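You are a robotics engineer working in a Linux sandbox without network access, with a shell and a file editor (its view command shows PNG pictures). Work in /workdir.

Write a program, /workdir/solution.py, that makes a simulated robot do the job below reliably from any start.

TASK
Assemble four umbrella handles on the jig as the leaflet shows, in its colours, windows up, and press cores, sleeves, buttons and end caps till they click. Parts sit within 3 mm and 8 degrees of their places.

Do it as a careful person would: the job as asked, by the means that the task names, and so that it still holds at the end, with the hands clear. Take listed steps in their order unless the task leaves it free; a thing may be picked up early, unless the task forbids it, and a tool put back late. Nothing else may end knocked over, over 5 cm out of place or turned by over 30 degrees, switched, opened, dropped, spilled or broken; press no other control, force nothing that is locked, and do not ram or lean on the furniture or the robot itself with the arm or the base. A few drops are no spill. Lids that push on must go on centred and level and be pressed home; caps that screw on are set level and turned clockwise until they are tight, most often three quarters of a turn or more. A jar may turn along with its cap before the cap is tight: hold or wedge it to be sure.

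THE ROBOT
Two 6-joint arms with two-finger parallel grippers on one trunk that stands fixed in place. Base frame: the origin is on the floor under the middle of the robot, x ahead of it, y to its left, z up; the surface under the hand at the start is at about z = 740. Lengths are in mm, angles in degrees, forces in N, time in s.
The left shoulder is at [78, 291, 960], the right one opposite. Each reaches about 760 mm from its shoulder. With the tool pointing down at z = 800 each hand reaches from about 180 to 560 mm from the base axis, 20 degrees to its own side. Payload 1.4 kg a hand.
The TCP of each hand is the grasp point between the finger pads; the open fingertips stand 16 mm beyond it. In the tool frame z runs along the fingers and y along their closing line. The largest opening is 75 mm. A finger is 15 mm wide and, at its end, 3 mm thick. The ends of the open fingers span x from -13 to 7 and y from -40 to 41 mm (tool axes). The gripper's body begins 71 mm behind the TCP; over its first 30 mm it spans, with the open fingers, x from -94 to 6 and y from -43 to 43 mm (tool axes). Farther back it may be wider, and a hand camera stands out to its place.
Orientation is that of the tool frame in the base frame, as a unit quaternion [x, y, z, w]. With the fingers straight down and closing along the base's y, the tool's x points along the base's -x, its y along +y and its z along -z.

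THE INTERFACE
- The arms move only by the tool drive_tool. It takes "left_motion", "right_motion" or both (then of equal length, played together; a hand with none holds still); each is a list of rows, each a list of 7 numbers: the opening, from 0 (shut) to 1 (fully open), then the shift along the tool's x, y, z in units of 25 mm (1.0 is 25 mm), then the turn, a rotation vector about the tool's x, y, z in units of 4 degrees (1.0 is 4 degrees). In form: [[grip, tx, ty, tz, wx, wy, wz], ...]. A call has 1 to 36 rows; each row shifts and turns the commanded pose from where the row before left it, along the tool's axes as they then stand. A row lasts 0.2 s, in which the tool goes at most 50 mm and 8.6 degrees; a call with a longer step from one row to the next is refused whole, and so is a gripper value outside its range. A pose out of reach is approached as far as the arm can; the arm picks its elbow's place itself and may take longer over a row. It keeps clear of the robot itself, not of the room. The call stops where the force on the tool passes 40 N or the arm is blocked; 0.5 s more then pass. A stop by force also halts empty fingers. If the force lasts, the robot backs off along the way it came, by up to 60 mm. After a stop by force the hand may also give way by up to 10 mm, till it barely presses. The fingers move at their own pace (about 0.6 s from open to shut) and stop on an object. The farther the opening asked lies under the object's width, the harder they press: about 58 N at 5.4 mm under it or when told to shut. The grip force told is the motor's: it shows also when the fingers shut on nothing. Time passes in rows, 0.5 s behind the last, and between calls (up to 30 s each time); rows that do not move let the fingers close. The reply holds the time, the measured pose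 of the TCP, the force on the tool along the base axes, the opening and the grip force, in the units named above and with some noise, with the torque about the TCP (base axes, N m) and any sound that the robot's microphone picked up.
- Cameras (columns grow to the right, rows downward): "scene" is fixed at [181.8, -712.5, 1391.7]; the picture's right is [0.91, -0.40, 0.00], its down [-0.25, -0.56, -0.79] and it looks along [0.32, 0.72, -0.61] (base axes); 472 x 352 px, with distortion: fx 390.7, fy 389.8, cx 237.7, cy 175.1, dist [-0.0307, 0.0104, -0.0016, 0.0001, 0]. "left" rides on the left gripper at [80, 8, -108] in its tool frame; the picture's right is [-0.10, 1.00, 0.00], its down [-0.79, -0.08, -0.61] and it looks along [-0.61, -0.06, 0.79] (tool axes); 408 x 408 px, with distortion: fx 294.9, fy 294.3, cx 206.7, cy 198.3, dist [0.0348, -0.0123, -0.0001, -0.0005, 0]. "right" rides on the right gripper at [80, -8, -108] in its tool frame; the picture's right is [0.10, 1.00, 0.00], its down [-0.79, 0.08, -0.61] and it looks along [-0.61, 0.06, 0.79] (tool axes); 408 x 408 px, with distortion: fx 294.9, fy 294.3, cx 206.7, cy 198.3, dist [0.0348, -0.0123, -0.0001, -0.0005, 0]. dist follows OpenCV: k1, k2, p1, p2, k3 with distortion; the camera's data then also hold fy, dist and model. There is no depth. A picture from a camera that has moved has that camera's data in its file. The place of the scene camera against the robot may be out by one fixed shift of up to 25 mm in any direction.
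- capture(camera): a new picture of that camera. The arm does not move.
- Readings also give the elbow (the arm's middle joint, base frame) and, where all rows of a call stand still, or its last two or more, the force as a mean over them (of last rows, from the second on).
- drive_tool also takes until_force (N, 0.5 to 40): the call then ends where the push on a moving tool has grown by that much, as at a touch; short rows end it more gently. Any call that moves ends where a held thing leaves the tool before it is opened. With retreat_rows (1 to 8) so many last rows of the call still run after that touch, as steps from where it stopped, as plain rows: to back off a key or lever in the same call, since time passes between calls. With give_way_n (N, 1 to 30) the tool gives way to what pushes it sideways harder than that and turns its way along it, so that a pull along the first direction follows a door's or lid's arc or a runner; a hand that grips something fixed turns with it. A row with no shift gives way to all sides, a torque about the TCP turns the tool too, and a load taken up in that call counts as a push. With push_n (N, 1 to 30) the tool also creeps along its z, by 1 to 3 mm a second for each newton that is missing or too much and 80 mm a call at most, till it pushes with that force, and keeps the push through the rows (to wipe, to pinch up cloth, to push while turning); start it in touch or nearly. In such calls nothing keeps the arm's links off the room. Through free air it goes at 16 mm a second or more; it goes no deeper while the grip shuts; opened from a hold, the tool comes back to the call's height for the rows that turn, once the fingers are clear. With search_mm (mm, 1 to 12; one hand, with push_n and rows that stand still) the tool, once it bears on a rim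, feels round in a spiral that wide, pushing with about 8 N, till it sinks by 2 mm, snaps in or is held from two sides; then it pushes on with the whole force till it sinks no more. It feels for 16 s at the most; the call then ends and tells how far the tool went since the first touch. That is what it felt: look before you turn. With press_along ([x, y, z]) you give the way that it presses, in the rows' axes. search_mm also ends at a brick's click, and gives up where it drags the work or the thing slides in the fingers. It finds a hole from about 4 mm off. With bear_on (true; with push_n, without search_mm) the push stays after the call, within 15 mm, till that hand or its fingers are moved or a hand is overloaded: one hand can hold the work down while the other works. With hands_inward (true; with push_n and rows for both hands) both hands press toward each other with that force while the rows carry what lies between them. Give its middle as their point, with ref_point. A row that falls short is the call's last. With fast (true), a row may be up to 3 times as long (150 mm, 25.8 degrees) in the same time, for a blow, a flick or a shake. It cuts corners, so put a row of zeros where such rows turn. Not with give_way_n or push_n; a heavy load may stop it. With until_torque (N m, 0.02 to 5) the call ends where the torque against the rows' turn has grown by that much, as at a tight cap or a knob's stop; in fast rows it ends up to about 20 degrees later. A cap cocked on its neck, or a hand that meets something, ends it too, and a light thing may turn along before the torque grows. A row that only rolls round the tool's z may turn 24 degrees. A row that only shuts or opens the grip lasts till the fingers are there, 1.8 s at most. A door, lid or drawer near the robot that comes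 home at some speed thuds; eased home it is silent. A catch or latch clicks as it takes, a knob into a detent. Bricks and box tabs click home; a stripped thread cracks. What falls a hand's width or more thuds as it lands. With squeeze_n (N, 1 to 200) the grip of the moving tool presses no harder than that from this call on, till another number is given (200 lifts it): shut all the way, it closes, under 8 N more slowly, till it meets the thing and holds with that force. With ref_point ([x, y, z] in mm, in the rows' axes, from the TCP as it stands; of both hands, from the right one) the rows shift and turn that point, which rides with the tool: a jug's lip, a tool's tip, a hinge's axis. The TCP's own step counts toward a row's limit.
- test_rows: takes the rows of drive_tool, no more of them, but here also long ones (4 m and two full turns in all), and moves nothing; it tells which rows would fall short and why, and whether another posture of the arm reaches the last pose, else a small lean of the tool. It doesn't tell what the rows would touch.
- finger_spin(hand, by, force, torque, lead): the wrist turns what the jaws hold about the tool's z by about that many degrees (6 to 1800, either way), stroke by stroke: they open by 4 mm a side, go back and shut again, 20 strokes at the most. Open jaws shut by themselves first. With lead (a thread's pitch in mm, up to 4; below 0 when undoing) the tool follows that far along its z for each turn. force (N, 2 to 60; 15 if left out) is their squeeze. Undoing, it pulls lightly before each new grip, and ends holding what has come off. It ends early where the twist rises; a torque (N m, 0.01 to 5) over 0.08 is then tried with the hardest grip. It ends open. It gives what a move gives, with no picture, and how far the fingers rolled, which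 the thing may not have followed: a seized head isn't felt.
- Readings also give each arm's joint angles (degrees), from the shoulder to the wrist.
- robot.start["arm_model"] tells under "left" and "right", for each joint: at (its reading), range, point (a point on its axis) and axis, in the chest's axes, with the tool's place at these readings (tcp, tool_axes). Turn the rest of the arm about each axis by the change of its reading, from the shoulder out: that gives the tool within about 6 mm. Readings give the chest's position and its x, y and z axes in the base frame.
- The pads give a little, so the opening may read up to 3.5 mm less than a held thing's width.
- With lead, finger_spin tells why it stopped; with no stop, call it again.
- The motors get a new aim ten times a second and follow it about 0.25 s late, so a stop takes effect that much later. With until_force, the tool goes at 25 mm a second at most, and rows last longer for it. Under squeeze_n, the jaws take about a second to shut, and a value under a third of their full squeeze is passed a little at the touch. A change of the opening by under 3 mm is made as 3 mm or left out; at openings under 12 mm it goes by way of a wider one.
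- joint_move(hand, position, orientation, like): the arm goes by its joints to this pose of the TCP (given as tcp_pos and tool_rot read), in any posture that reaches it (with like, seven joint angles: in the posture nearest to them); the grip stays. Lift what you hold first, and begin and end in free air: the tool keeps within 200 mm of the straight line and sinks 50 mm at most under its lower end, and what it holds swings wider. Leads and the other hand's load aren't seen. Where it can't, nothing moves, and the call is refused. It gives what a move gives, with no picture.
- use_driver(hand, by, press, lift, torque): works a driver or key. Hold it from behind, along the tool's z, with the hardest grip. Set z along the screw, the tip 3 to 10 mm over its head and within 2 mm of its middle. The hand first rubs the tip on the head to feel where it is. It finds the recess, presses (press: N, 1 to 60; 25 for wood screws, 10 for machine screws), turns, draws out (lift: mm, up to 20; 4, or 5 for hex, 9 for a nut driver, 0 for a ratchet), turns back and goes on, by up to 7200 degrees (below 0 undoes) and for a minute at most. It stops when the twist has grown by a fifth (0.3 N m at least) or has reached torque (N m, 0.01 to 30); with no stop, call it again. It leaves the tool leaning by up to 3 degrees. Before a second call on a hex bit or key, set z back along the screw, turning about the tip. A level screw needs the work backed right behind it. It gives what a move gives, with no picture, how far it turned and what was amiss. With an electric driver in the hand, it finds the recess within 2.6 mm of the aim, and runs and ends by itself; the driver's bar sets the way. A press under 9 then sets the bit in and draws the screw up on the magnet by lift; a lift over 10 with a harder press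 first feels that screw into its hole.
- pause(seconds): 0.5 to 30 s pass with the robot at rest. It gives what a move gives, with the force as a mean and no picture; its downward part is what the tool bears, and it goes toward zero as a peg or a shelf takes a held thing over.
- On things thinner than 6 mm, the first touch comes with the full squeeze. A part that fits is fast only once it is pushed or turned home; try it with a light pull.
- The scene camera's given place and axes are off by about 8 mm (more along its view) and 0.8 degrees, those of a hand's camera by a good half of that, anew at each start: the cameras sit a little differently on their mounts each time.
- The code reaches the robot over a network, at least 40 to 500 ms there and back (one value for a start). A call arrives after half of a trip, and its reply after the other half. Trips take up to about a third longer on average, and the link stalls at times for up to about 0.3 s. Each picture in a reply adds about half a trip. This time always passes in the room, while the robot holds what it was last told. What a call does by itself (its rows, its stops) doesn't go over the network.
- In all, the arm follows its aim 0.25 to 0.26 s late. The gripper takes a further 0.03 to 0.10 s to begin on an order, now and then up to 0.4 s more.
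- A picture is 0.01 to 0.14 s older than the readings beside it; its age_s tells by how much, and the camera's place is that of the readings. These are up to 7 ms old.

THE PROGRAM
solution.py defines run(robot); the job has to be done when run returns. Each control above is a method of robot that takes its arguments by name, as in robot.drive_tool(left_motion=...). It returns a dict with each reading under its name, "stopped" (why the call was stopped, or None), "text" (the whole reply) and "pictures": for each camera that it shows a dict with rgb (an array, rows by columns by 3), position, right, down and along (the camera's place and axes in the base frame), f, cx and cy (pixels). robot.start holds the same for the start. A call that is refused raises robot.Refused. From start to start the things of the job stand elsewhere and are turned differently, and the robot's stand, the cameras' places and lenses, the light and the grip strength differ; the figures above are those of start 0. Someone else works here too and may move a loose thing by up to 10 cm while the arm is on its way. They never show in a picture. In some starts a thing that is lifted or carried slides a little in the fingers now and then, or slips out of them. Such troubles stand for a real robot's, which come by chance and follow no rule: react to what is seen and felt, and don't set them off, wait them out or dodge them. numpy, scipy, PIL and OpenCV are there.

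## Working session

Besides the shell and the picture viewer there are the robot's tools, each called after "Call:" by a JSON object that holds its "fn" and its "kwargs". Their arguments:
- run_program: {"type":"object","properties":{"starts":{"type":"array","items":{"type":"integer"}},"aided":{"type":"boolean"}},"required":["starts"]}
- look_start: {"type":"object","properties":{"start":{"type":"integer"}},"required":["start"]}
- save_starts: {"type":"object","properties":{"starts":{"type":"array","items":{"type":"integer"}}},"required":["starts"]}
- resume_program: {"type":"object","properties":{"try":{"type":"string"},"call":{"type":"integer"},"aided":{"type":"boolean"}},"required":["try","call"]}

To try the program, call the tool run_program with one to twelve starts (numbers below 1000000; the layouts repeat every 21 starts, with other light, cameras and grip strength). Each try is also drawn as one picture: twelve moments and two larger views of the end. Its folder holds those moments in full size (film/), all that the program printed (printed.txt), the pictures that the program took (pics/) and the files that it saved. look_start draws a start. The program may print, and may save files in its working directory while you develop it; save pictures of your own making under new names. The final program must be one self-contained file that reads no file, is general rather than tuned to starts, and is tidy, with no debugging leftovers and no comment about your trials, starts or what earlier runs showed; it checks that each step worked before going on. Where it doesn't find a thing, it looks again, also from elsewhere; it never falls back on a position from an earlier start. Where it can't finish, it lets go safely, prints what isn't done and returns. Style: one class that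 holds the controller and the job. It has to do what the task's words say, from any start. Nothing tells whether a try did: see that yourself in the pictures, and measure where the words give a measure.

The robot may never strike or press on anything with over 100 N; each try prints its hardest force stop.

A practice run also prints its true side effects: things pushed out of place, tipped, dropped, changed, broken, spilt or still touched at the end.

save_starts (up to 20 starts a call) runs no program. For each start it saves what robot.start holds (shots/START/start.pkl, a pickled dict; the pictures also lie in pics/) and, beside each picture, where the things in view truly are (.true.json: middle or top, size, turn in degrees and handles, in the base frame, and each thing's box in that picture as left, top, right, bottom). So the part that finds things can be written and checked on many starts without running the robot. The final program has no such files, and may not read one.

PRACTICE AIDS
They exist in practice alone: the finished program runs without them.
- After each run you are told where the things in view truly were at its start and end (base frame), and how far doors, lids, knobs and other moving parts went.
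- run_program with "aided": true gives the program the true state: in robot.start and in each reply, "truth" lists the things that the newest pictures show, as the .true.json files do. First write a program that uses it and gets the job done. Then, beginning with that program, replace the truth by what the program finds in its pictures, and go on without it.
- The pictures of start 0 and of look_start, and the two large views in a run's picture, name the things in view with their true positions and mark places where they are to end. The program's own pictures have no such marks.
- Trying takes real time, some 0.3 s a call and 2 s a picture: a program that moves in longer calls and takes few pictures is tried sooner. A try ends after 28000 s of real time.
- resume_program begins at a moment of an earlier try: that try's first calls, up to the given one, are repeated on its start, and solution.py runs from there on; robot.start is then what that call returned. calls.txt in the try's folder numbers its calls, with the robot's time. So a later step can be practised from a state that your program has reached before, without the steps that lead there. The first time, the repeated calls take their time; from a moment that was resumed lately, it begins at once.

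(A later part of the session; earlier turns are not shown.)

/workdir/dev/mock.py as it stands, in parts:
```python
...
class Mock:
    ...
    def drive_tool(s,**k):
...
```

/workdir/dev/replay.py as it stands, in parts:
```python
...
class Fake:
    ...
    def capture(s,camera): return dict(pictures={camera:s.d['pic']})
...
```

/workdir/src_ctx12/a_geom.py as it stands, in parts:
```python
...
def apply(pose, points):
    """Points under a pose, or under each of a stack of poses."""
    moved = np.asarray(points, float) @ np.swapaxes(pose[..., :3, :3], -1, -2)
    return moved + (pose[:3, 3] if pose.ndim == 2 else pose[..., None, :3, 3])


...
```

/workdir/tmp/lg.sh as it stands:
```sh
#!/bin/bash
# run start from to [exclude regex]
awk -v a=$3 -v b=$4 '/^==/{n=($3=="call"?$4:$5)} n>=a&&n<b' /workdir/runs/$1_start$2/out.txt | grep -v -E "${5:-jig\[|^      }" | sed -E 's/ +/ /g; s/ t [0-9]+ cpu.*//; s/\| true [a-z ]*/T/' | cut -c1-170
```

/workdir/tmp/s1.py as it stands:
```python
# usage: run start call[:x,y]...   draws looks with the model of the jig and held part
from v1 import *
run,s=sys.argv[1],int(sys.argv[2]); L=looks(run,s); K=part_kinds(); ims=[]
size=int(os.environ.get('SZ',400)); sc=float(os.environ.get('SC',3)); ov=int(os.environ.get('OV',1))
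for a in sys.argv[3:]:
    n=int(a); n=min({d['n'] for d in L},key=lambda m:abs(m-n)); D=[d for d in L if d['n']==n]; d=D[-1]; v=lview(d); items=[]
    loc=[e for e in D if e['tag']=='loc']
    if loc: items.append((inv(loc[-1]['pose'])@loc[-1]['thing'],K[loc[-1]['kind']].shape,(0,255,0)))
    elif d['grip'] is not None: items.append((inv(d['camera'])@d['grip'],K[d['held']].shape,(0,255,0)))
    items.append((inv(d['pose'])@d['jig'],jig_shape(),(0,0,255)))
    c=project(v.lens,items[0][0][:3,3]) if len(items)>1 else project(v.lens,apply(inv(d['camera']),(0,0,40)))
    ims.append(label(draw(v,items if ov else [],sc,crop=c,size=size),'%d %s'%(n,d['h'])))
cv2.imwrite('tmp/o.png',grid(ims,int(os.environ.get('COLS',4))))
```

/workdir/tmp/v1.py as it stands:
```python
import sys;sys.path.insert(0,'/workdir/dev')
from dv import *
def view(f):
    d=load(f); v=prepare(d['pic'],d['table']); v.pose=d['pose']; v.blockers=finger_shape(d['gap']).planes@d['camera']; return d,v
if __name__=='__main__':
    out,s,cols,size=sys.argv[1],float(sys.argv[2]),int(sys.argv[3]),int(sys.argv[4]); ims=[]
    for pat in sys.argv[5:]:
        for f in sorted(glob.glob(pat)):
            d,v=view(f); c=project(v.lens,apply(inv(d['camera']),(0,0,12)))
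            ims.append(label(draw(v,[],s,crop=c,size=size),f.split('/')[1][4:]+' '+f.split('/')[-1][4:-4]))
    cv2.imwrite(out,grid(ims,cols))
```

```bash
cd /workdir && bash tmp/lg.sh 032 93 730 1206 "jig\[|^      |settle|grip\[" | head -150
```

```text
== button 1 call 730
 inspect[730+5] white button (354 -324 748) yaw -58 tilt 90 s0.89 -> (353 -323 747) yaw 161 tilt 92 s0.61 T(354 -323 748) yaw 31.0 tilt 90
 stage? white button (353 -323 747) yaw 161 tilt 92 s0.61 direct None
 pick[735] right cost 3.7 w 11.2 open 25.2 [ -9.2 0. 11.8 -55.6 0. 171.2] tool [ 11. -51. 18.]
 locate[737] button True [-1.25 1.42 -1.82 -0.24 -0.68 3.32] T(354 -323 748) yaw 31.0 tilt 90
 locate[739] button True [ 0.07 -0.35 0.58 1.09 -1.69 -0.15] T(354 -323 748) yaw 31.0 tilt 90
 locate[741] button True [ 0.43 -0.03 0.24 -0.64 0.21 -1.19] T(354 -323 748) yaw 31.0 tilt 90
 STAGED white button (305 -20 747) yaw -60 tilt 0 s0.61 call 754
== button 1 call 754
 inspect[754+5] white button (305 -20 747) yaw -60 tilt 0 s0.61 -> (305 -20 744) yaw -67 tilt 2 s0.86 T(306 -21 744) yaw -67.0 tilt 180
 pick[759] left cost 0.0 w 11.2 open 25.2 [ -0.8 0. 17.1 0. -10. 0. ] tool [ -7. -8. -67.]
 locate[762] button True [ 0.6 -0.82 -0.11 -2.28 1.11 -0.6 ] T(306 -21 744) yaw -67.0 tilt 180
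 locate[764] button True [ 0.74 -0.25 -0.58 -1.17 0.72 -0.41] T(306 -21 744) yaw -67.0 tilt 180
 locate[766] button True [ 0.88 -0.12 -0.85 -1.11 -0.14 -0.41] T(306 -21 744) yaw -67.0 tilt 180
 floor 2.60
 mount[776]
 slide 4.5 (-13.9 1.1) r[0.3 0.7 0.2] -> 3.1 (-10.8 -0.9) r[-0.1 -0. 0.1]
 touch -0.93
 slide 3.9 (-11.3 -0.9) r[-0.1 -0. 0.1] -> 8.3 (-11.0 -0.6) r[0.1 0.1 0.1]
 slide 6.6 (0.2 -0.2) r[ 0.2 -0.1 0.6] -> 3.4 (2.7 -1.3) r[-0.1 -0.7 0.6]
 nudge (2.2, 1.3) 3.2 (2.7 -2.1) r[-0.2 -0.8 0.5]
 slide 5.6 (-1.1 0.2) r[0.2 0.1 0.3] -> 3.4 (0.6 -0.6) r[ 0. -0.1 0.3]
 nudge (2.2, 1.3) 1.4 (-2.1 0.2) r[0.2 0.5 0.2]
 entered[796] [0. 0.]
 poke [ 2.74 -1.91 -0.26] T(443 110 803) yaw 1.0 tilt 178 at [444.53 110.5 808.2 ]
 nudge (4, 2) 
 press[819] False at [ 38.3 -14.93 -8.62] of 42.0 [-0.82 -1.68 -0.12]
 poke [-1.16 -0.18 -0.33] T(444 110 803) yaw 0.0 tilt 178 at [444.53 110.49 808.2 ]
 nudge (4, 3) 
 press[842] False at [ 38.3 -14.93 -8.62] of 42.0 [-0.6 -2.85 -0.24]
 stage? white button (445 110 804) yaw -0 tilt 180 s0.86 direct None
 pick[844] left cost 7.3 w 16.3 open 30.3 [ 0. 5.1 -14.1 -117.6 -117.6 -18.6] tool [ 14. 14. -89.]
 locate[846] button True [ 0.48 -2.12 -1.34 -3. 0.4 -1.22] T(444 111 803) yaw 0.0 tilt 178
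 locate[848] button True [ 0.25 -0.63 -1.05 -3.04 0.32 -0.57] T(444 111 803) yaw 0.0 tilt 178
 locate[850] button True [ 0.17 -0.62 -1.63 -1.66 -0.34 0.38] T(444 111 803) yaw 0.0 tilt 178
 STAGED white button (277 6 745) yaw 15 tilt 90 s0.86 call 861
 BUTTON[799] True None
 MOUNTED button 1 clicks 9
== button 1 call 861
 inspect[861+5] white button (277 6 745) yaw 15 tilt 90 s0.86 -> (278 1 748) yaw 100 tilt 95 s0.79 T(279 1 746) yaw 14.0 tilt 90
 stage? white button (278 1 748) yaw 100 tilt 95 s0.79 direct None
 pick[866] left cost 1.2 w 11.2 open 25.2 [ 9.2 0. 11.8 0. 36. 0. ] tool [-31. -42. -69.]
 locate[869] button True [-1.69 3.8 1.77 -1.05 0.6 0.11] T(279 1 746) yaw 14.0 tilt 90
 locate[871] button True [-2.51 0.05 -2.45 -0.62 -0.56 -0.04] T(279 1 746) yaw 14.0 tilt 90
 locate[873] button True [-0.82 -0.07 -0.29 -1.44 0.38 0.32] T(279 1 746) yaw 14.0 tilt 90
 STAGED white button (523 276 744) yaw -75 tilt 1 s0.79 call 888
== button 1 call 888
 inspect[888+4] white button (523 276 744) yaw -75 tilt 1 s0.79 -> (521 273 744) yaw 12 tilt 1 s0.82 | no truth near
 pick[892] left cost 0.0 w 11.2 open 25.2 [ -0.8 0. 17.1 0. -10. 0. ] tool [ 1. -11. 12.]
 locate[894] button True [-0.23 -0.47 0.4 -0.52 2.04 1.51] | no truth near
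 locate[896] button True [-0.04 0.32 0.14 -0.24 1.14 0.89] | no truth near
 locate[898] button True [ 0.7 -0.07 -1.59 -1.64 -0.63 -1.18] | no truth near
 floor 0.46
 mount[908]
 slide 7.8 (-11.5 -1.8) r[-0.1 -0.2 0.1] -> 4.2 (-10.6 -3.2) r[-0.5 -0.1 0.1]
 touch 0.17
 slide 4.0 (-10.5 -3.2) r[-0.5 -0.1 0.1] -> 7.6 (-10.9 -1.7) r[-0.3 0.4 0.2]
 slide 5.6 (-0.1 0.2) r[-0.5 0.1 0.3] -> 4.3 (1.2 -0.9) r[-0.7 -0.2 0.2]
 nudge (2.2, 1.3) 4.3 (1.2 -1.0) r[-0.8 -0.2 0.3]
 slide 6.1 (-0.0 -0.3) r[-0.1 -0.2 -0.5] -> 4.2 (1.7 -1.9) r[-0.4 -0.5 -0.6]
 nudge (2.2, 1.3) 4.0 (2.2 -1.3) r[-0.3 -0.6 -0.5]
 slide 6.3 (-1.3 0.8) r[-0.1 0.1 0.3] -> 1.1 (-0.4 0.1) r[-0.2 -0.2 0.6]
 nudge (2.2, 1.3) 0.6 (-0.9 -1.3) r[-0.6 -0.1 0.4]
 entered[934] [-0.25 0. ]
 poke [ 1.45 -2.16 -0.36] T(445 112 803) yaw 0.0 tilt 178 at [444.61 110.51 808.19]
 nudge (4, 2) 
 press[957] False at [ 38.3 -14.93 -8.62] of 42.0 [-1.68 -3.79 0.36]
 poke [ 0.57 -0.11 -0.35] T(445 112 803) yaw 0.0 tilt 178 at [444.61 110.51 808.19]
 nudge (4, 3) 
 press[979] False at [ 38.3 -12.19 -12.19] of 42.0 [-1.02 -3.19 -0.29]
 stage? white button (445 111 804) yaw -0 tilt 180 s0.82 direct None
 pick[981] left cost 7.2 w 16.3 open 30.3 [ 0. 5.1 -14.1 -117.6 -117.6 -18.6] tool [ 14. 14. -89.]
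 locate[983] button True [ 1.2 -1.19 -1.75 3.6 -1.27 -0.34] T(445 111 803) yaw 0.0 tilt 178
 locate[985] button True [ 0.05 -0.5 -1.69 3.12 -1.31 0.14] T(445 111 803) yaw 0.0 tilt 178
 locate[987] button True [ 0.11 -0.8 -2.63 3.28 0.46 0.28] T(445 111 803) yaw 0.0 tilt 178
 [992] REPLY stopped in row 3 (left hand): the force on the tool passed its limit at 44 N (the readings are from after the stop); the commanded pose is now the measured o
Trying again: the arm met something on its way
 in steer < move < pick < shift_aside < press_button < secure < mount < fit_part < persist call 992
== button 1 call 995
 inspect[995+14] white button (446 113 750) yaw -1 tilt 170 s0.82 -> NONE T(443 112 803) yaw 0.0 tilt 178
== button 1 call 1009
STOCK call 1064 fixtures [[267.0, -210.0, 745.0], [309.0, 310.0, 745.0], 'tray (409 -228 751) yaw 2 tilt 1', [467.0, 398.0, 745.0], [701.0, 528.0, 745.0], [702.0, 692.0, 
 inspect[1064+5] white button (276 -413 744) yaw 5 tilt 3 s0.65 -> (278 -413 745) yaw 5 tilt 5 s0.65 T(278 -412 744) yaw 3.0 tilt 0
 stage? white button (278 -413 745) yaw 5 tilt 5 s0.65 direct None
 pick[1069] right cost 1.2 w 16.3 open 30.3 [ 0. 1.1 15. -4.7 -4.7 -89.9] tool [ 0. -3. -85.]
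 locate[1071] button True [-0.02 0.14 0.31 2.35 -0.19 -0.95] T(278 -412 744) yaw 3.0 tilt 0
 locate[1073] button True [-0.23 0.04 -0.15 1.26 0.44 0.14] T(278 -412 744) yaw 3.0 tilt 0
 locate[1075] button True [-0.48 0.21 -0.2 2.23 0.3 -0.08] T(278 -412 744) yaw 3.0 tilt 0
 STAGED white button (330 6 745) yaw 45 tilt 0 s0.65 call 1086
== button 1 call 1086
 inspect[1086+4] white button (330 6 745) yaw 45 tilt 0 s0.65 -> (330 7 744) yaw 43 tilt 4 s0.65 T(330 6 744) yaw 45.0 tilt 0
 pick[1090] left cost 0.1 w 11.2 open 25.2 [ -0.8 0. 17.1 0. -10. 0. ] tool [ 1. -12. 43.]
 locate[1093] button True [-0.05 -0.54 -0.05 -1.19 1.87 0.11] T(330 6 744) yaw 45.0 tilt 0
 locate[1095] button True [-0.04 0.04 -0.2 -0.81 1.33 -0.24] T(330 6 744) yaw 45.0 tilt 0
 locate[1097] button True [ 0.12 -0.02 -0.08 -0.58 0.41 -0.14] T(330 6 744) yaw 45.0 tilt 0
 floor 0.36
 mount[1102]
 slide 8.1 (-11.5 -0.6) r[-0.2 -0. 0.4] -> 6.9 (-12.3 -3.8) r[-0.5 -0.3 -0.1]
 touch 2.94
 slide 4.3 (-10.6 -4.0) r[-0.5 -0.3 -0.1] -> 6.0 (-11.3 -1.2) r[0. 0. 0.2]
 slide 5.8 (-0.2 -0.2) r[ 0.3 -0.3 0.3] -> 5.5 (0.1 -0.4) r[ 0.2 -0.3 0.4]
 nudge (2.2, 1.3) 5.5 (0.2 -0.1) r[ 0.2 -0.3 0.4]
 slide 6.6 (1.4 -0.5) r[ 0.2 -0.2 0. ] -> 5.8 (2.3 -1.0) r[ 0.1 -0.4 0.1]
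 nudge (2.2, 1.3) 5.8 (2.4 -0.7) r[ 0.1 -0.4 0.1]
 slide 5.8 (-1.6 0.9) r[ 0.1 0.2 -0. ] -> 5.8 (-1.3 0.5) r[-0.3 0.1 -0.1]
 nudge (2.2, 1.3) 6.0 (-1.2 0.6) r[-0.3 0.1 -0.1]
 slide 5.9 (-0.3 1.4) r[0.2 0.2 0.1] -> 5.7 (-0.1 1.0) r[0.2 0.1 0. ]
 nudge (2.2, 1.3) 5.9 (0.0 1.0) r[ 0.2 0.1 -0. ]
 slide 5.9 (-1.7 0.4) r[-0.2 0.5 -0.4] -> 5.4 (-1.6 0.2) r[-0.2 0.3 -0.7]
 nudge (2.2, 1.3) 5.6 (-1.3 0.5) r[-0.3 0.3 -0.6]
 slide 6.9 (1.1 -1.0) r[-0.3 0.1 0.2] -> 5.6 (1.5 -1.2) r[-0.4 -0. 0.2]
 nudge (2.2, 1.3) 5.5 (1.1 -0.7) r[-0.4 0. 0.2]
 slide 5.8 (-0.5 -0.2) r[-0.2 0.3 0.1] -> 5.5 (-1.0 -1.5) r[-0.3 0.2 0.2]
 nudge (2.2, 1.3) 5.5 (-0.9 -1.2) r[-0.3 0.2 0.2]
 slide 6.3 (0.8 0.6) r[ 0.3 -0.1 -0.3] -> 6.1 (1.4 0.7) r[ 0.1 -0.2 -0.2]
 nudge (2.2, 1.3) 6.0 (1.3 0.5) r[ 0.1 -0.2 -0.3]
 slide 5.8 (-0.5 -0.6) r[-0.4 -0.1 0. ] -> 5.3 (-1.2 -1.2) r[-0.5 -0.1 -0.1]
 nudge (2.2, 1.3) 5.0 (-1.2 -0.6) r[-0.4 -0. -0.1]
 slide 6.5 (1.5 -0.4) r[ 0.2 -0.1 0. ] -> 5.7 (1.2 -1.0) r[ 0.1 -0.1 -0. ]
 nudge (2.2, 1.3) 5.8 (1.3 -0.7) r[ 0.2 -0.1 -0.1]
 slide 6.1 (-0.6 1.0) r[-0.1 -0.3 0. ] -> 5.4 (-1.1 0.7) r[-0.2 -0.2 0.1]
 nudge (2.2, 1.3) 5.5 (-1.2 0.6) r[-0.2 -0.2 0. ]
 slide 6.9 (0.4 0.3) r[0.2 0.2 0.4] -> 5.6 (0.8 0.2) r[0. 0.1 0.2]
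 nudge (2.2, 1.3) 5.6 (0.5 -0.3) r[0.1 0. 0. ]
Trying again: the button does not go in
 in enter < mount < fit_part < persist call 1195
== button 1 call 1205
 inspect[1205+5] white button (305 35 744) yaw -60 tilt 0 s0.65 -> (304 35 744) yaw -58 tilt 1 s0.65 T(305 34 744) yaw -59.0 tilt 0
 pick[1210] left cost 0.0 w 11.2 open 25.2 [ -0.8 0. 17.1 0. -10. 0. ] tool [ -6. -10. -58.]
 locate[1213] button True [ 0.66 0.48 0.18 -0.15 1.38 -1.73] T(305 34 744) yaw -59.0 tilt 0
 locate[1215] button True [ 0.25 -0.21 -0.04 -0.8 0.46 -0.41] T(305 34 744) yaw -59.0 tilt 0
 locate[1217] button True [ 0.22 0.11 0.2 -0.98 0.3 -0.08] T(305 34 744) yaw -59.0 tilt 0
 floor 0.59
 mount[1224]
 slide 7.7 (-12.3 0.9) r[-0.1 0.1 0. ] -> 7.0 (-12.0 0.9) r[-0.1 -0. -0.3]
 touch 3.01
 slide 4.3 (-10.3 0.7) r[-0.1 -0. -0.3] -> 8.8 (-9.1 0.1) r[-0.1 0. -0.3]
 slide 5.8 (0.1 0.0) r[ 0.2 0.1 -0.3] -> 5.3 (1.3 -1.4) r[ 0.1 -0.2 -0.4]
 nudge (2.2, 1.3) 5.5 (1.5 -0.4) r[ 0.4 -0.3 -0.4]
 slide 5.5 (-0.3 0.4) r[0. 0.4 0.2] -> 5.2 (0.7 0.2) r[-0. 0.1 0.2]
 nudge (2.2, 1.3) 5.2 (0.4 -1.0) r[-0. 0. 0.1]
 slide 6.0 (-0.7 1.0) r[ 0. -0.1 -0.3] -> 5.3 (0.6 0.4) r[-0.3 -0.4 -0.2]
 nudge (2.2, 1.3) 5.4 (0.6 -0.1) r[-0.2 -0.5 -0.4]
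 slide 6.0 (-2.2 0.6) r[-0.3 0.2 0.2] -> 5.7 (-1.4 -0.3) r[-0.4 0.1 0.2]
 nudge (2.2, 1.3) 5.9 (-0.9 0.4) r[-0.3 -0. 0.3]
 slide 6.3 (-2.0 1.0) r[-0.1 0.1 0.3] -> 5.3 (-1.2 0.2) r[-0.1 -0.2 0.2]
 nudge (2.2, 1.3) 5.3 (-1.3 0.3) r[-0.1 -0.2 0.3]
 slide 6.7 (-1.0 -0.3) r[ 0.7 -0. 0.6] -> 5.4 (0.6 -1.3) r[ 0.5 -0.5 0.5]
 nudge (2.2, 1.3) 5.5 (0.8 -1.0) r[ 0.5 -0.5 0.6]
 slide 6.1 (-0.8 1.8) r[ 0.9 -0.4 0.4] -> 5.3 (0.9 1.4) r[ 0.6 -0.7 0.6]
```

```bash
cd /workdir && grep -n -E "\[99[0-9]\]|\[98[0-9]\]|\[1064|\[1086|\[85[0-9]\]" runs/032_start93/out.txt | cut -c1-700; sed -n 985,996p runs/032_start93/calls.txt | cut -c1-400; SC=3 SZ=380 OV=0 COLS=4 python tmp/s1.py 032 93 733 735 863 866 869 871 983 987 1067 1069 1075 1104
```

```text
627:   jig[850] True Q 0.75 [ 0.82  0.59 -0.07 -0.05 -0.07  0.07]
628:   locate[850] button True [ 0.17 -0.62 -1.63 -1.66 -0.34  0.38]  | true white button (444 111 803) yaw 0.0 tilt 178
630:   grip[855] gap 15.4 Q 0.39 [-0.    0.68  0.13 -1.46 -0.    0.  ] 
703:  pick[981] left cost 7.2 w 16.3 open 30.3 [   0.     5.1  -14.1 -117.6 -117.6  -18.6] tool [ 14.  14. -89.]
704:   jig[983] True Q 0.76 [-0.91 -0.11  0.37  0.07  0.1  -0.14]
705:   locate[983] button True [ 1.2  -1.19 -1.75  3.6  -1.27 -0.34]  | true white button (445 111 803) yaw 0.0 tilt 178
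706:   jig[985] True Q 0.73 [-0.   -0.57  0.56 -0.08 -0.04 -0.06]
707:   locate[985] button True [ 0.05 -0.5  -1.69  3.12 -1.31  0.14]  | true white button (445 111 803) yaw 0.0 tilt 178
708:   jig[987] True Q 0.73 [ 0.42 -0.13  0.53 -0.07 -0.07  0.01]
709:   locate[987] button True [ 0.11 -0.8  -2.63  3.28  0.46  0.28]  | true white button (445 111 803) yaw 0.0 tilt 178
711:   [992] REPLY stopped in row 3 (left hand): the force on the tool passed its limit at 44 N (the readings are from after the stop); the commanded pose is now the measured one
715:   jig[999] True Q 0.72 [ 0.36  0.43 -0.52 -0.12  0.08  0.01]
727:   jig[1064] True Q 0.72 [-0.55 -0.58  0.3  -0.06  0.05 -0.05]
737:  inspect[1064+5] white button (276 -413 744) yaw 5 tilt 3 s0.65 -> (278 -413 745) yaw 5 tilt 5 s0.65 | true black button (278 -412 744) yaw 3.0 tilt 0
753:  inspect[1086+4] white button (330 6 745) yaw 45 tilt 0 s0.65 -> (330 7 744) yaw 43 tilt 4 s0.65 | true black button (330 6 744) yaw 45.0 tilt 0
985 1461.3 s capture
986 1463.5 s drive_tool
987 1463.5 s capture
988 1464.7 s drive_tool
989 1465.8 s drive_tool
990 1466.9 s drive_tool
991 1468.3 s drive_tool
992 1469.2 s drive_tool
993 1470.0 s drive_tool
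994 1471.4 s drive_tool
995 1472.3 s drive_tool
996 1473.4 s drive_tool
```

View /workdir/tmp/o.png

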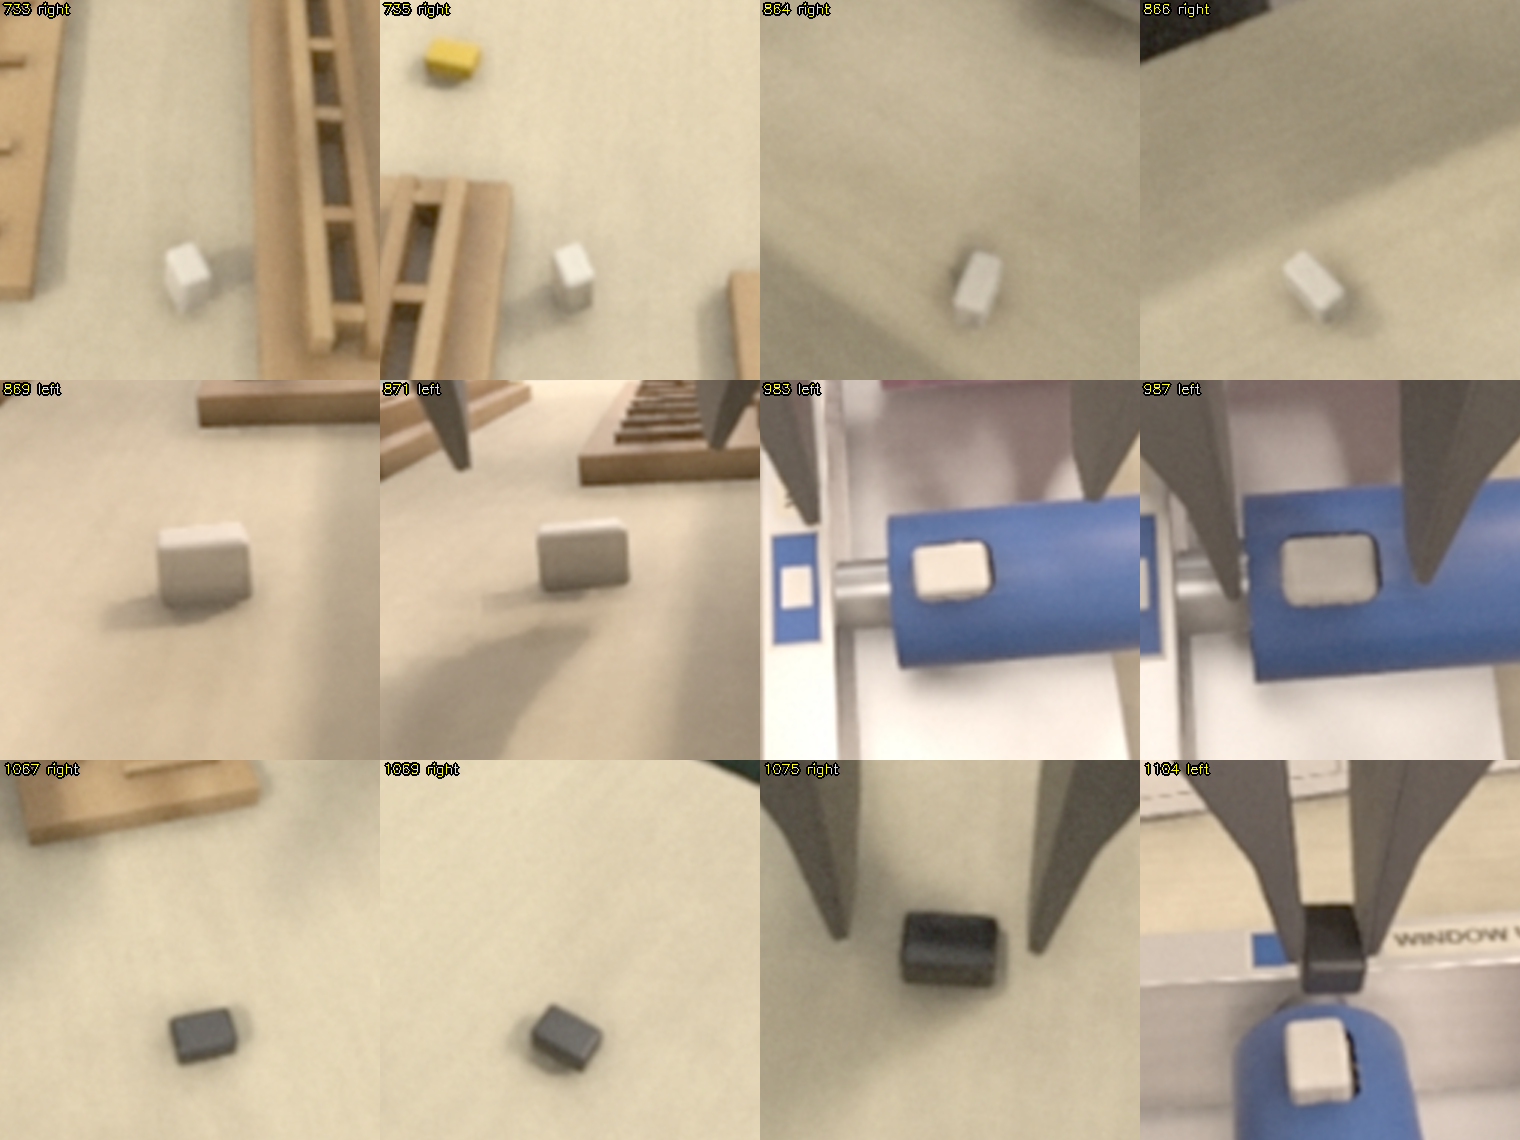

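```bash
cd /workdir && cat dev/ex.py
```

```text
import sys;sys.path.insert(0,'/workdir/dev')
from dv import *
import traceback,resource
def quiet(): sys.stdout=open('out.txt','w',buffering=1)
class Abort(BaseException): pass
class Proxy:
    limit=2300
    def __init__(s,r): s.r=r; s.n=0; s.start=r.start; s.Refused=r.Refused; s.truth=r.start.get('truth') or []; s.t=0; s.seen={}
    def __getattr__(s,k):
        f=getattr(s.r,k)
        def g(**a):
            s.n+=1
            if s.n>s.limit: raise Abort()
            r=f(**a); s.t=r.get('time_s',s.t)
            if k=='capture': s.truth=r.get('truth') or []; s.seen.update({t['name']:t for t in s.truth})
            else:
                ex=[l for l in r['text'].split('\n') if l and not l.startswith(('time_s','left_','right_','chest','truth','right joints allow','left joints allow','stops so far','head pan')) and 'hardest press' not in l]
                if ex: print('   [%d] REPLY'%s.n,' | '.join(ex)[:200])
            return r
        return g
def pd(P): return '(%.0f %.0f %.0f) yaw %.0f tilt %.0f'%(*P[:3,3],np.degrees(np.arctan2(P[1,0],P[0,0])),np.degrees(np.arccos(np.clip(P[2,2],-1,1))))
def td(t): return '%s %s %s s%.2f'%(t.colour,t.kind.name,pd(t.pose),t.score)
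class X(Assembler):
    def __init__(s,robot):
        quiet(); s.last=None; Assembler.__init__(s,Proxy(robot)); pickle.dump(robot.start,open('start.pkl','wb')); s.resumed=False; s.slot=0
    def save(s,name):
        d={k:v for k,v in s.__dict__.items() if k not in('robot','reply','last','view')}; d['_n']=s.robot.n
        pickle.dump(d,open('state_%04d.pkl'%s.robot.n,'wb')); print('== %s  call %d t %.0f cpu %.0f MB %d'%(name,s.robot.n,s.robot.t,time.process_time(),resource.getrusage(0).ru_maxrss//1024))
    @classmethod
    def restore(cls,robot,f):
        quiet(); s=cls.__new__(cls); s.last=None; d=load(f); s.robot=Proxy(robot); s.robot.n=d.pop('_n'); s.__dict__.update(d); s.resumed=True
        K=part_kinds()
        for a in s.arms.values(): a.__dict__.setdefault('owed',np.eye(4))
        for k in K: s.kinds[k].__dict__.update(K[k].__dict__)
        return s
    def keep(s,name,**k):
        v=s.view; a=s.arms[v.hand]
        pickle.dump(dict(tag=name,n=v.n,h=v.hand,gap=v.gap,c=v.command,q=v.joints,truth=s.robot.truth,pose=v.pose,camera=a.camera,jig=s.jig,grip=a.grip if a.held else None,held=a.held and a.held.kind.name,table=a.table.copy(),**k),open('looks.pkl','ab'))
    def near(s,th,r=45):
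        T=sorted([t for t in s.robot.truth if t['name'].endswith(th.kind.name)],key=lambda t:norm(t['centre']-th.pose[:3,3]))
        return ' | true %s (%.0f %.0f %.0f) yaw %s tilt %s'%(T[0]['name'],*T[0]['centre'],T[0].get('yaw'),T[0].get('tilt')) if T and norm(T[0]['centre']-th.pose[:3,3])<r else ' | no truth near'
    def off(s,h):
        a=s.arms[h]; o=s.offset(h,s.slot); return '%.1f (%.1f %.1f) r%s'%(o[0],*o[1],np.round(untwist(inv(s.jig)@s.tool(h)@a.grip)[3:],1))
    # ---- logged steps
    def look(s,h):
        s.view=Assembler.look(s,h); s.view.n=s.robot.n; s.keep('look'); return s.view
    def find_all(s):
        if s.resumed: return True
        r=Assembler.find_all(s); print('FIND_ALL',r); return r
    def clear_jig(s):
        if any(s.in_the_way(t.pose[:3,3]) for t in s.loose('catch')+s.loose('button')): s.save('clear')
        return Assembler.clear_jig(s)
    def fit_part(s,kind,slot):
        if not s.fitted(kind,slot): s.slot=slot; s.kind=kind; s.save('%s %d'%(kind.name,slot))
        return Assembler.fit_part(s,kind,slot)
    def persist(s,step,tries): return Assembler.persist(s,step,min(tries,14))
    def recover(s):
        print('   in',' < '.join(f.name for f in traceback.extract_tb(sys.exc_info()[2])[::-1] if 'prog.py' in f.filename),'call',s.robot.n); Assembler.recover(s)
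    def find_jig(s,v):
        r=Assembler.find_jig(s,v); print('   find_jig',v.hand,r,'Q %.2f'%(s.last.quality if s.last else 0),pd(s.jig)); return r
    def take_stock(s,views):
        pickle.dump(dict(calls=[v.n for v in views],errors=s.errors,doubt=s.doubt,arms={h:(a.camera,a.table) for h,a in s.arms.items()}),open('survey_%04d.pkl'%s.robot.n,'wb'))
        Assembler.take_stock(s,views); print('STOCK call',s.robot.n,'fixtures',[('tray '+pd(f.pose)) if len(f.shape.edges) else np.round(f.shape.solids[0].mean(0)).tolist() for f in s.fixtures])
        for t in s.loose(): print('     ',td(t))
    def inspect(s,th):
        t=td(th); n=s.robot.n; r=Assembler.inspect(s,th); print('  inspect[%d+%d] %s -> %s'%(n,s.robot.n-n,t,pd(th.pose)+' s%.2f'%th.score+s.near(th) if r else 'NONE'+s.near(th,130))); return r
    def feel_floor(s,th,v): r=Assembler.feel_floor(s,th,v); print('   floor %.2f'%r)
    def press_button(s,h,th,slot):
        n=s.robot.n; r=Assembler.press_button(s,h,th,slot); print('  BUTTON[%d]'%n,r,th.slot); return r
    def revisit(s,th,slot): print('  REVISIT',td(th)); Assembler.revisit(s,th,slot)
    def poke(s,h,p):
        r=Assembler.poke(s,h,p); print('   poke',(s.tool(h)-tips_on(s.tool(h),p))[:3,3],s.near(Record(kind=s.kind,pose=shift(*p))),'at',p); return r
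    def shift_aside(s,th,slot,direct=None):
        print('  stage? %s direct %s'%(td(th),direct and '%s %.1f'%(direct.hand,direct.cost))); r=Assembler.shift_aside(s,th,slot,direct)
        if r: print('  STAGED',td(th),'call',s.robot.n)
        return r
    def pick(s,th,plan,exact):
        print('  pick[%d] %s cost %.1f w %.1f open %.1f'%(s.robot.n,plan.hand,plan.cost,plan.width,plan.opening),np.round(untwist(plan.grasp@DOWN),1),'tool',np.round(untwist(plan.start@plan.grasp@DOWN)[3:])); Assembler.pick(s,th,plan,exact)
    def mount(s,h,slot):
        print('  mount[%d]'%s.robot.n); th=s.arms[h].held; Assembler.mount(s,h,slot); print('  MOUNTED',th.kind.name,slot,'clicks',s.clicks)
    def enter(s,h,slot,b):
        r=Assembler.enter(s,h,slot,b); print('  entered[%d]'%s.robot.n,r); return r
    def settle(s,h,*a,**k):
        n=s.robot.n; r=Assembler.settle(s,h,*a,**k); print('   settle %.2f in %d'%(r,s.robot.n-n),untwist(inv(s.tool(h)@(a[2] if len(a)>2 else np.eye(4)))@a[0]) if r>2 else ''); return r
    def press(s,h,d):
        p=s.tool(h)[:3,3]; r=Assembler.press(s,h,d); print('  press[%d]'%s.robot.n,r,'at',s.force,'of %.1f'%norm(s.strongest(h,s.arms[h].joints,d,0)),s.tool(h)[:3,3]-p); return r
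    def slide(s,h,slot,goal):
        o=s.off(h); r=Assembler.slide(s,h,slot,goal); print('   slide',o,'->',s.off(h)); return r
    def nudge(s,h,*a): Assembler.nudge(s,h,*a); print('   nudge',a[1:],s.off(h) if s.arms[h].held else '')
    def note_touch(s,h,e): print('   touch %.2f'%e); Assembler.note_touch(s,h,e)
    def locate(s,th,v):
        P=th.pose; q=Assembler.locate(s,th,v); print('   locate[%d] %s %s'%(v.n,th.kind.name,q if th.pose is not P or not q else 'hidden'),untwist(inv(P)@th.pose),s.near(th)); s.keep('loc',kind=th.kind.name,thing=th.pose); return q
    def check_grip(s,v):
        a=s.arms[v.hand]; P=a.first_grip; q=a.grip_quality; Assembler.check_grip(s,v); print('   grip[%d] gap %.1f Q %.2f'%(v.n,a.gap,2*a.grip_quality-q),untwist(inv(P)@a.grip),'' if P is a.first_grip else 'SLID'); s.keep('grip')
    def check_roll(s,a,v):
        P=a.grip; Assembler.check_roll(a,v)
        if P is not a.grip: print('   ROLL',untwist(inv(P)@a.grip)[3])
    def sight_jig(s,v,b=None):
        P=inv(v.pose)@s.jig; s.last=None; r=Assembler.sight_jig(s,v,b); print('   jig[%d]'%v.n,r,'Q %.2f'%(s.last.quality if s.last else 0),untwist(inv(P)@inv(v.pose)@s.jig)); s.keep('jig'); return r
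    def check_catch(s,h,th,slot):
        try: return Assembler.check_catch(s,h,th,slot)
        finally: print('  catch check[%d]'%s.robot.n,s.near(Record(kind=th.kind,pose=s.seat(th.kind,slot))))
def go(robot,resume=None,cls=X):
    s=cls.restore(robot,resume) if resume else cls(robot)
    try: s.assemble(); s.save('end')
    except Abort: print('ABORT')
    except Exception: traceback.print_exc(file=sys.stdout)
    for h,a in s.arms.items(): print('drag',h,a.drag.ravel())
```

```bash
cd /workdir && cat > solution.py <<'E'
def run(robot):
    print({k:v for k,v in robot.start.items() if k.startswith('left') and 'model' not in k})
    r=robot.capture(camera='left')
    print([(t['name'],t['centre'],t['tilt']) for t in r['truth'] if abs(t['centre'][1]-110)<20])
E
```

```text
(no output)
```

Call:
{"fn": "resume_program", "kwargs": {"try": "032_start93", "call": 991, "aided": true}}

```text
start 93: the program ran to its end; ended at 1468 s after 1 calls; force stops 0; side effects: hj button1 is still touched; picture: runs/033_start93/film.png
truly, at the start (base frame, mm): beige catch middle [601.0, -188.0, 753.0], turned -85.0 degrees; beige catch middle [339.0, 101.0, 753.0], turned -40.0 degrees; beige catch middle [271.0, 140.0, 753.0], turned -96.0 degrees; beige catch middle [480.0, -258.0, 751.0], turned 93.0 degrees; sprung core middle [260.0, -118.0, 767.0], turned -176.0 degrees; sprung core middle [264.0, -180.0, 767.0], turned -176.0 degrees; sprung core middle [269.0, -242.0, 767.0], turned -176.0 degrees; sprung core middle [273.0, -304.0, 767.0], turned -176.0 degrees; black grip sleeve middle [309.0, 277.0, 770.0], turned -176.0 degrees; blue grip sleeve middle [301.0, 401.0, 770.0], turned -176.0 degrees; pink grip sleeve middle [305.0,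 339.0, 770.0], turned -176.0 degrees; teal grip sleeve middle [313.0, 215.0, 770.0], turned -176.0 degrees; red button middle [468.0, -412.0, 744.0], turned -46.0 degrees; white button middle [354.0, -323.0, 748.0], turned 31.0 degrees; black button middle [278.0, -412.0, 744.0], turned 3.0 degrees; yellow button middle [401.0, -402.0, 744.0], turned 170.0 degrees
truly, at the end (base frame, mm): beige catch middle [443.0, 30.0, 786.0], turned -180.0 degrees; beige catch middle [445.0, 191.0, 786.0], turned 0.0 degrees; beige catch middle [444.0, 111.0, 785.0], turned 1.0 degrees; sprung core middle [433.0, 190.0, 782.0], turned -91.0 degrees; sprung core middle [433.0, 110.0, 782.0], turned 91.0 degrees; black grip sleeve middle [418.0, 190.0, 782.0], turned 103.0 degrees; blue grip sleeve middle [418.0, 110.0, 782.0], turned 94.0 degrees; pink grip sleeve middle [418.0, 30.0, 782.0], turned 106.0 degrees; teal grip sleeve middle [418.0, -50.0, 782.0], turned 94.0 degrees; red button middle [444.0, 190.0, 803.0], turned 0.0 degrees; white button middle [444.0, 111.0, 803.0], turned 0.0 degrees; black button middle [278.0, -412.0, 744.0], turned 3.0 degrees; yellow button middle [401.0, -402.0, 744.0], turned 170.0 degrees; sleeve holder middle [309.0, 310.0, 747.0], turned -86.0 degrees; leaflet middle [718.0, 98.0, 873.0], turned -83.0 degrees; core holder middle [267.0, -211.0, 750.0], turned -86.0 degrees
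{'left_tcp_pos': [443.3, 95.5, 824.1], 'left_tool_rot': [0.705, 0.676, 0.162, -0.143], 'left_force': [-4.6, 2.7, 0.5], 'left_mean force': [-4.73, 3.52, 0.96], 'left_wrist_torque': [0.02, -0.09, 0.04], 'left_finger_gap': 15.4, 'left_grasp_force': 50.6, 'left_joint angles': [39.9, 65.4, 0.0, 47.9, 81.7, 110.2, -49.9], 'left_elbow': [260.0, 132.9, 1070.0], "left joints allow a turn about the tool's z of": [60.0, -30.0]}
[('beige catch', [444.0, 111.0, 785.0], 3), ('sprung core', [433.0, 110.0, 782.0], 90), ('blue grip sleeve', [418.0, 110.0, 782.0], 90), ('white button', [444.0, 111.0, 803.0], 177)]
```

```bash
cd /workdir && cat > solution.py <<'E'
import numpy as np
from scipy.spatial.transform import Rotation as R
def run(robot):
    r=robot.start
    up=R.from_quat(r['left_tool_rot']).inv().apply([0,0,1])
    for i in range(7):
        r=robot.drive_tool(left_motion=[[0,*(up*4/25),0,0,0],[0]*7])
        c=robot.capture(camera='left')
        print(r['left_tcp_pos'],r['left_force'],r['left_finger_gap'],r['stopped'],[(t['centre'],t['tilt']) for t in c['truth'] if abs(t['centre'][1]-110)<20 and t['name'][-3:] in('ton','tch')])
E
```

```text
(no output)
```

Call:
{"fn": "resume_program", "kwargs": {"try": "032_start93", "call": 991, "aided": true}}

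```text
start 93: the program ran to its end; ended at 1476 s after 14 calls; force stops 0; side effects: none; picture: runs/034_start93/film.png
truly, at the start (base frame, mm): beige catch middle [601.0, -188.0, 753.0], turned -85.0 degrees; beige catch middle [339.0, 101.0, 753.0], turned -40.0 degrees; beige catch middle [271.0, 140.0, 753.0], turned -96.0 degrees; beige catch middle [480.0, -258.0, 751.0], turned 93.0 degrees; sprung core middle [260.0, -118.0, 767.0], turned -176.0 degrees; sprung core middle [264.0, -180.0, 767.0], turned -176.0 degrees; sprung core middle [269.0, -242.0, 767.0], turned -176.0 degrees; sprung core middle [273.0, -304.0, 767.0], turned -176.0 degrees; black grip sleeve middle [309.0, 277.0, 770.0], turned -176.0 degrees; blue grip sleeve middle [301.0, 401.0, 770.0], turned -176.0 degrees; pink grip sleeve middle [305.0, 339.0, 770.0], turned -176.0 degrees; teal grip sleeve middle [313.0, 215.0, 770.0], turned -176.0 degrees; red button middle [468.0, -412.0, 744.0], turned -46.0 degrees; white button middle [354.0, -323.0, 748.0], turned 31.0 degrees; black button middle [278.0, -412.0, 744.0], turned 3.0 degrees; yellow button middle [401.0, -402.0, 744.0], turned 170.0 degrees
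truly, at the end (base frame, mm): beige catch middle [445.0, 191.0, 786.0], turned 0.0 degrees; beige catch middle [444.0, 111.0, 786.0], turned -2.0 degrees; sprung core middle [433.0, 190.0, 782.0], turned -91.0 degrees; sprung core middle [433.0, 110.0, 782.0], turned 90.0 degrees; black grip sleeve middle [418.0, 190.0, 782.0], turned 103.0 degrees; blue grip sleeve middle [418.0, 110.0, 782.0], turned 94.0 degrees; teal grip sleeve middle [418.0, -50.0, 782.0], turned 94.0 degrees; red button middle [444.0, 190.0, 803.0], turned 0.0 degrees; white button middle [444.0, 111.0, 803.0], turned 0.0 degrees; black button middle [278.0, -412.0, 744.0], turned 3.0 degrees; yellow button middle [401.0, -402.0, 744.0], turned 170.0 degrees; sleeve holder middle [309.0, 310.0, 747.0], turned -86.0 degrees; leaflet middle [718.0, 98.0, 873.0], turned -83.0 degrees; core holder middle [267.0, -211.0, 750.0], turned -86.0 degrees; ring holder middle [411.0, -229.0, 751.0], turned -88.0 degrees
[442.9, 94.8, 828.8] [0.5, -0.6, 0.2] 0.0 stopped in row 2 (left hand): the held thing left the tool; the commanded pose is now the measured one [([444.0, 111.0, 786.0], 2), ([444.0, 111.0, 803.0], 178)]
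[442.9, 95.0, 829.0] [-2.2, 1.4, -0.7] 0.0 None [([444.0, 111.0, 786.0], 2), ([444.0, 111.0, 803.0], 178)]
[441.8, 95.6, 829.7] [-1.7, 2.3, -1.9] 0.0 None [([444.0, 111.0, 786.0], 2), ([444.0, 111.0, 803.0], 178)]
[440.3, 97.1, 831.0] [-4.4, 3.9, -2.2] 0.0 None [([444.0, 111.0, 786.0], 2), ([444.0, 111.0, 803.0], 178)]
[440.0, 97.1, 833.9] [-2.6, 2.5, -2.5] 0.0 None [([444.0, 111.0, 786.0], 2), ([444.0, 111.0, 803.0], 178)]
[439.2, 98.0, 836.5] [-2.4, 2.3, -2.7] 0.0 None [([444.0, 111.0, 786.0], 2), ([444.0, 111.0, 803.0], 178)]
[438.8, 98.7, 838.5] [-2.4, 1.8, -1.9] 0.0 None [([444.0, 111.0, 786.0], 2), ([444.0, 111.0, 803.0], 178)]
```

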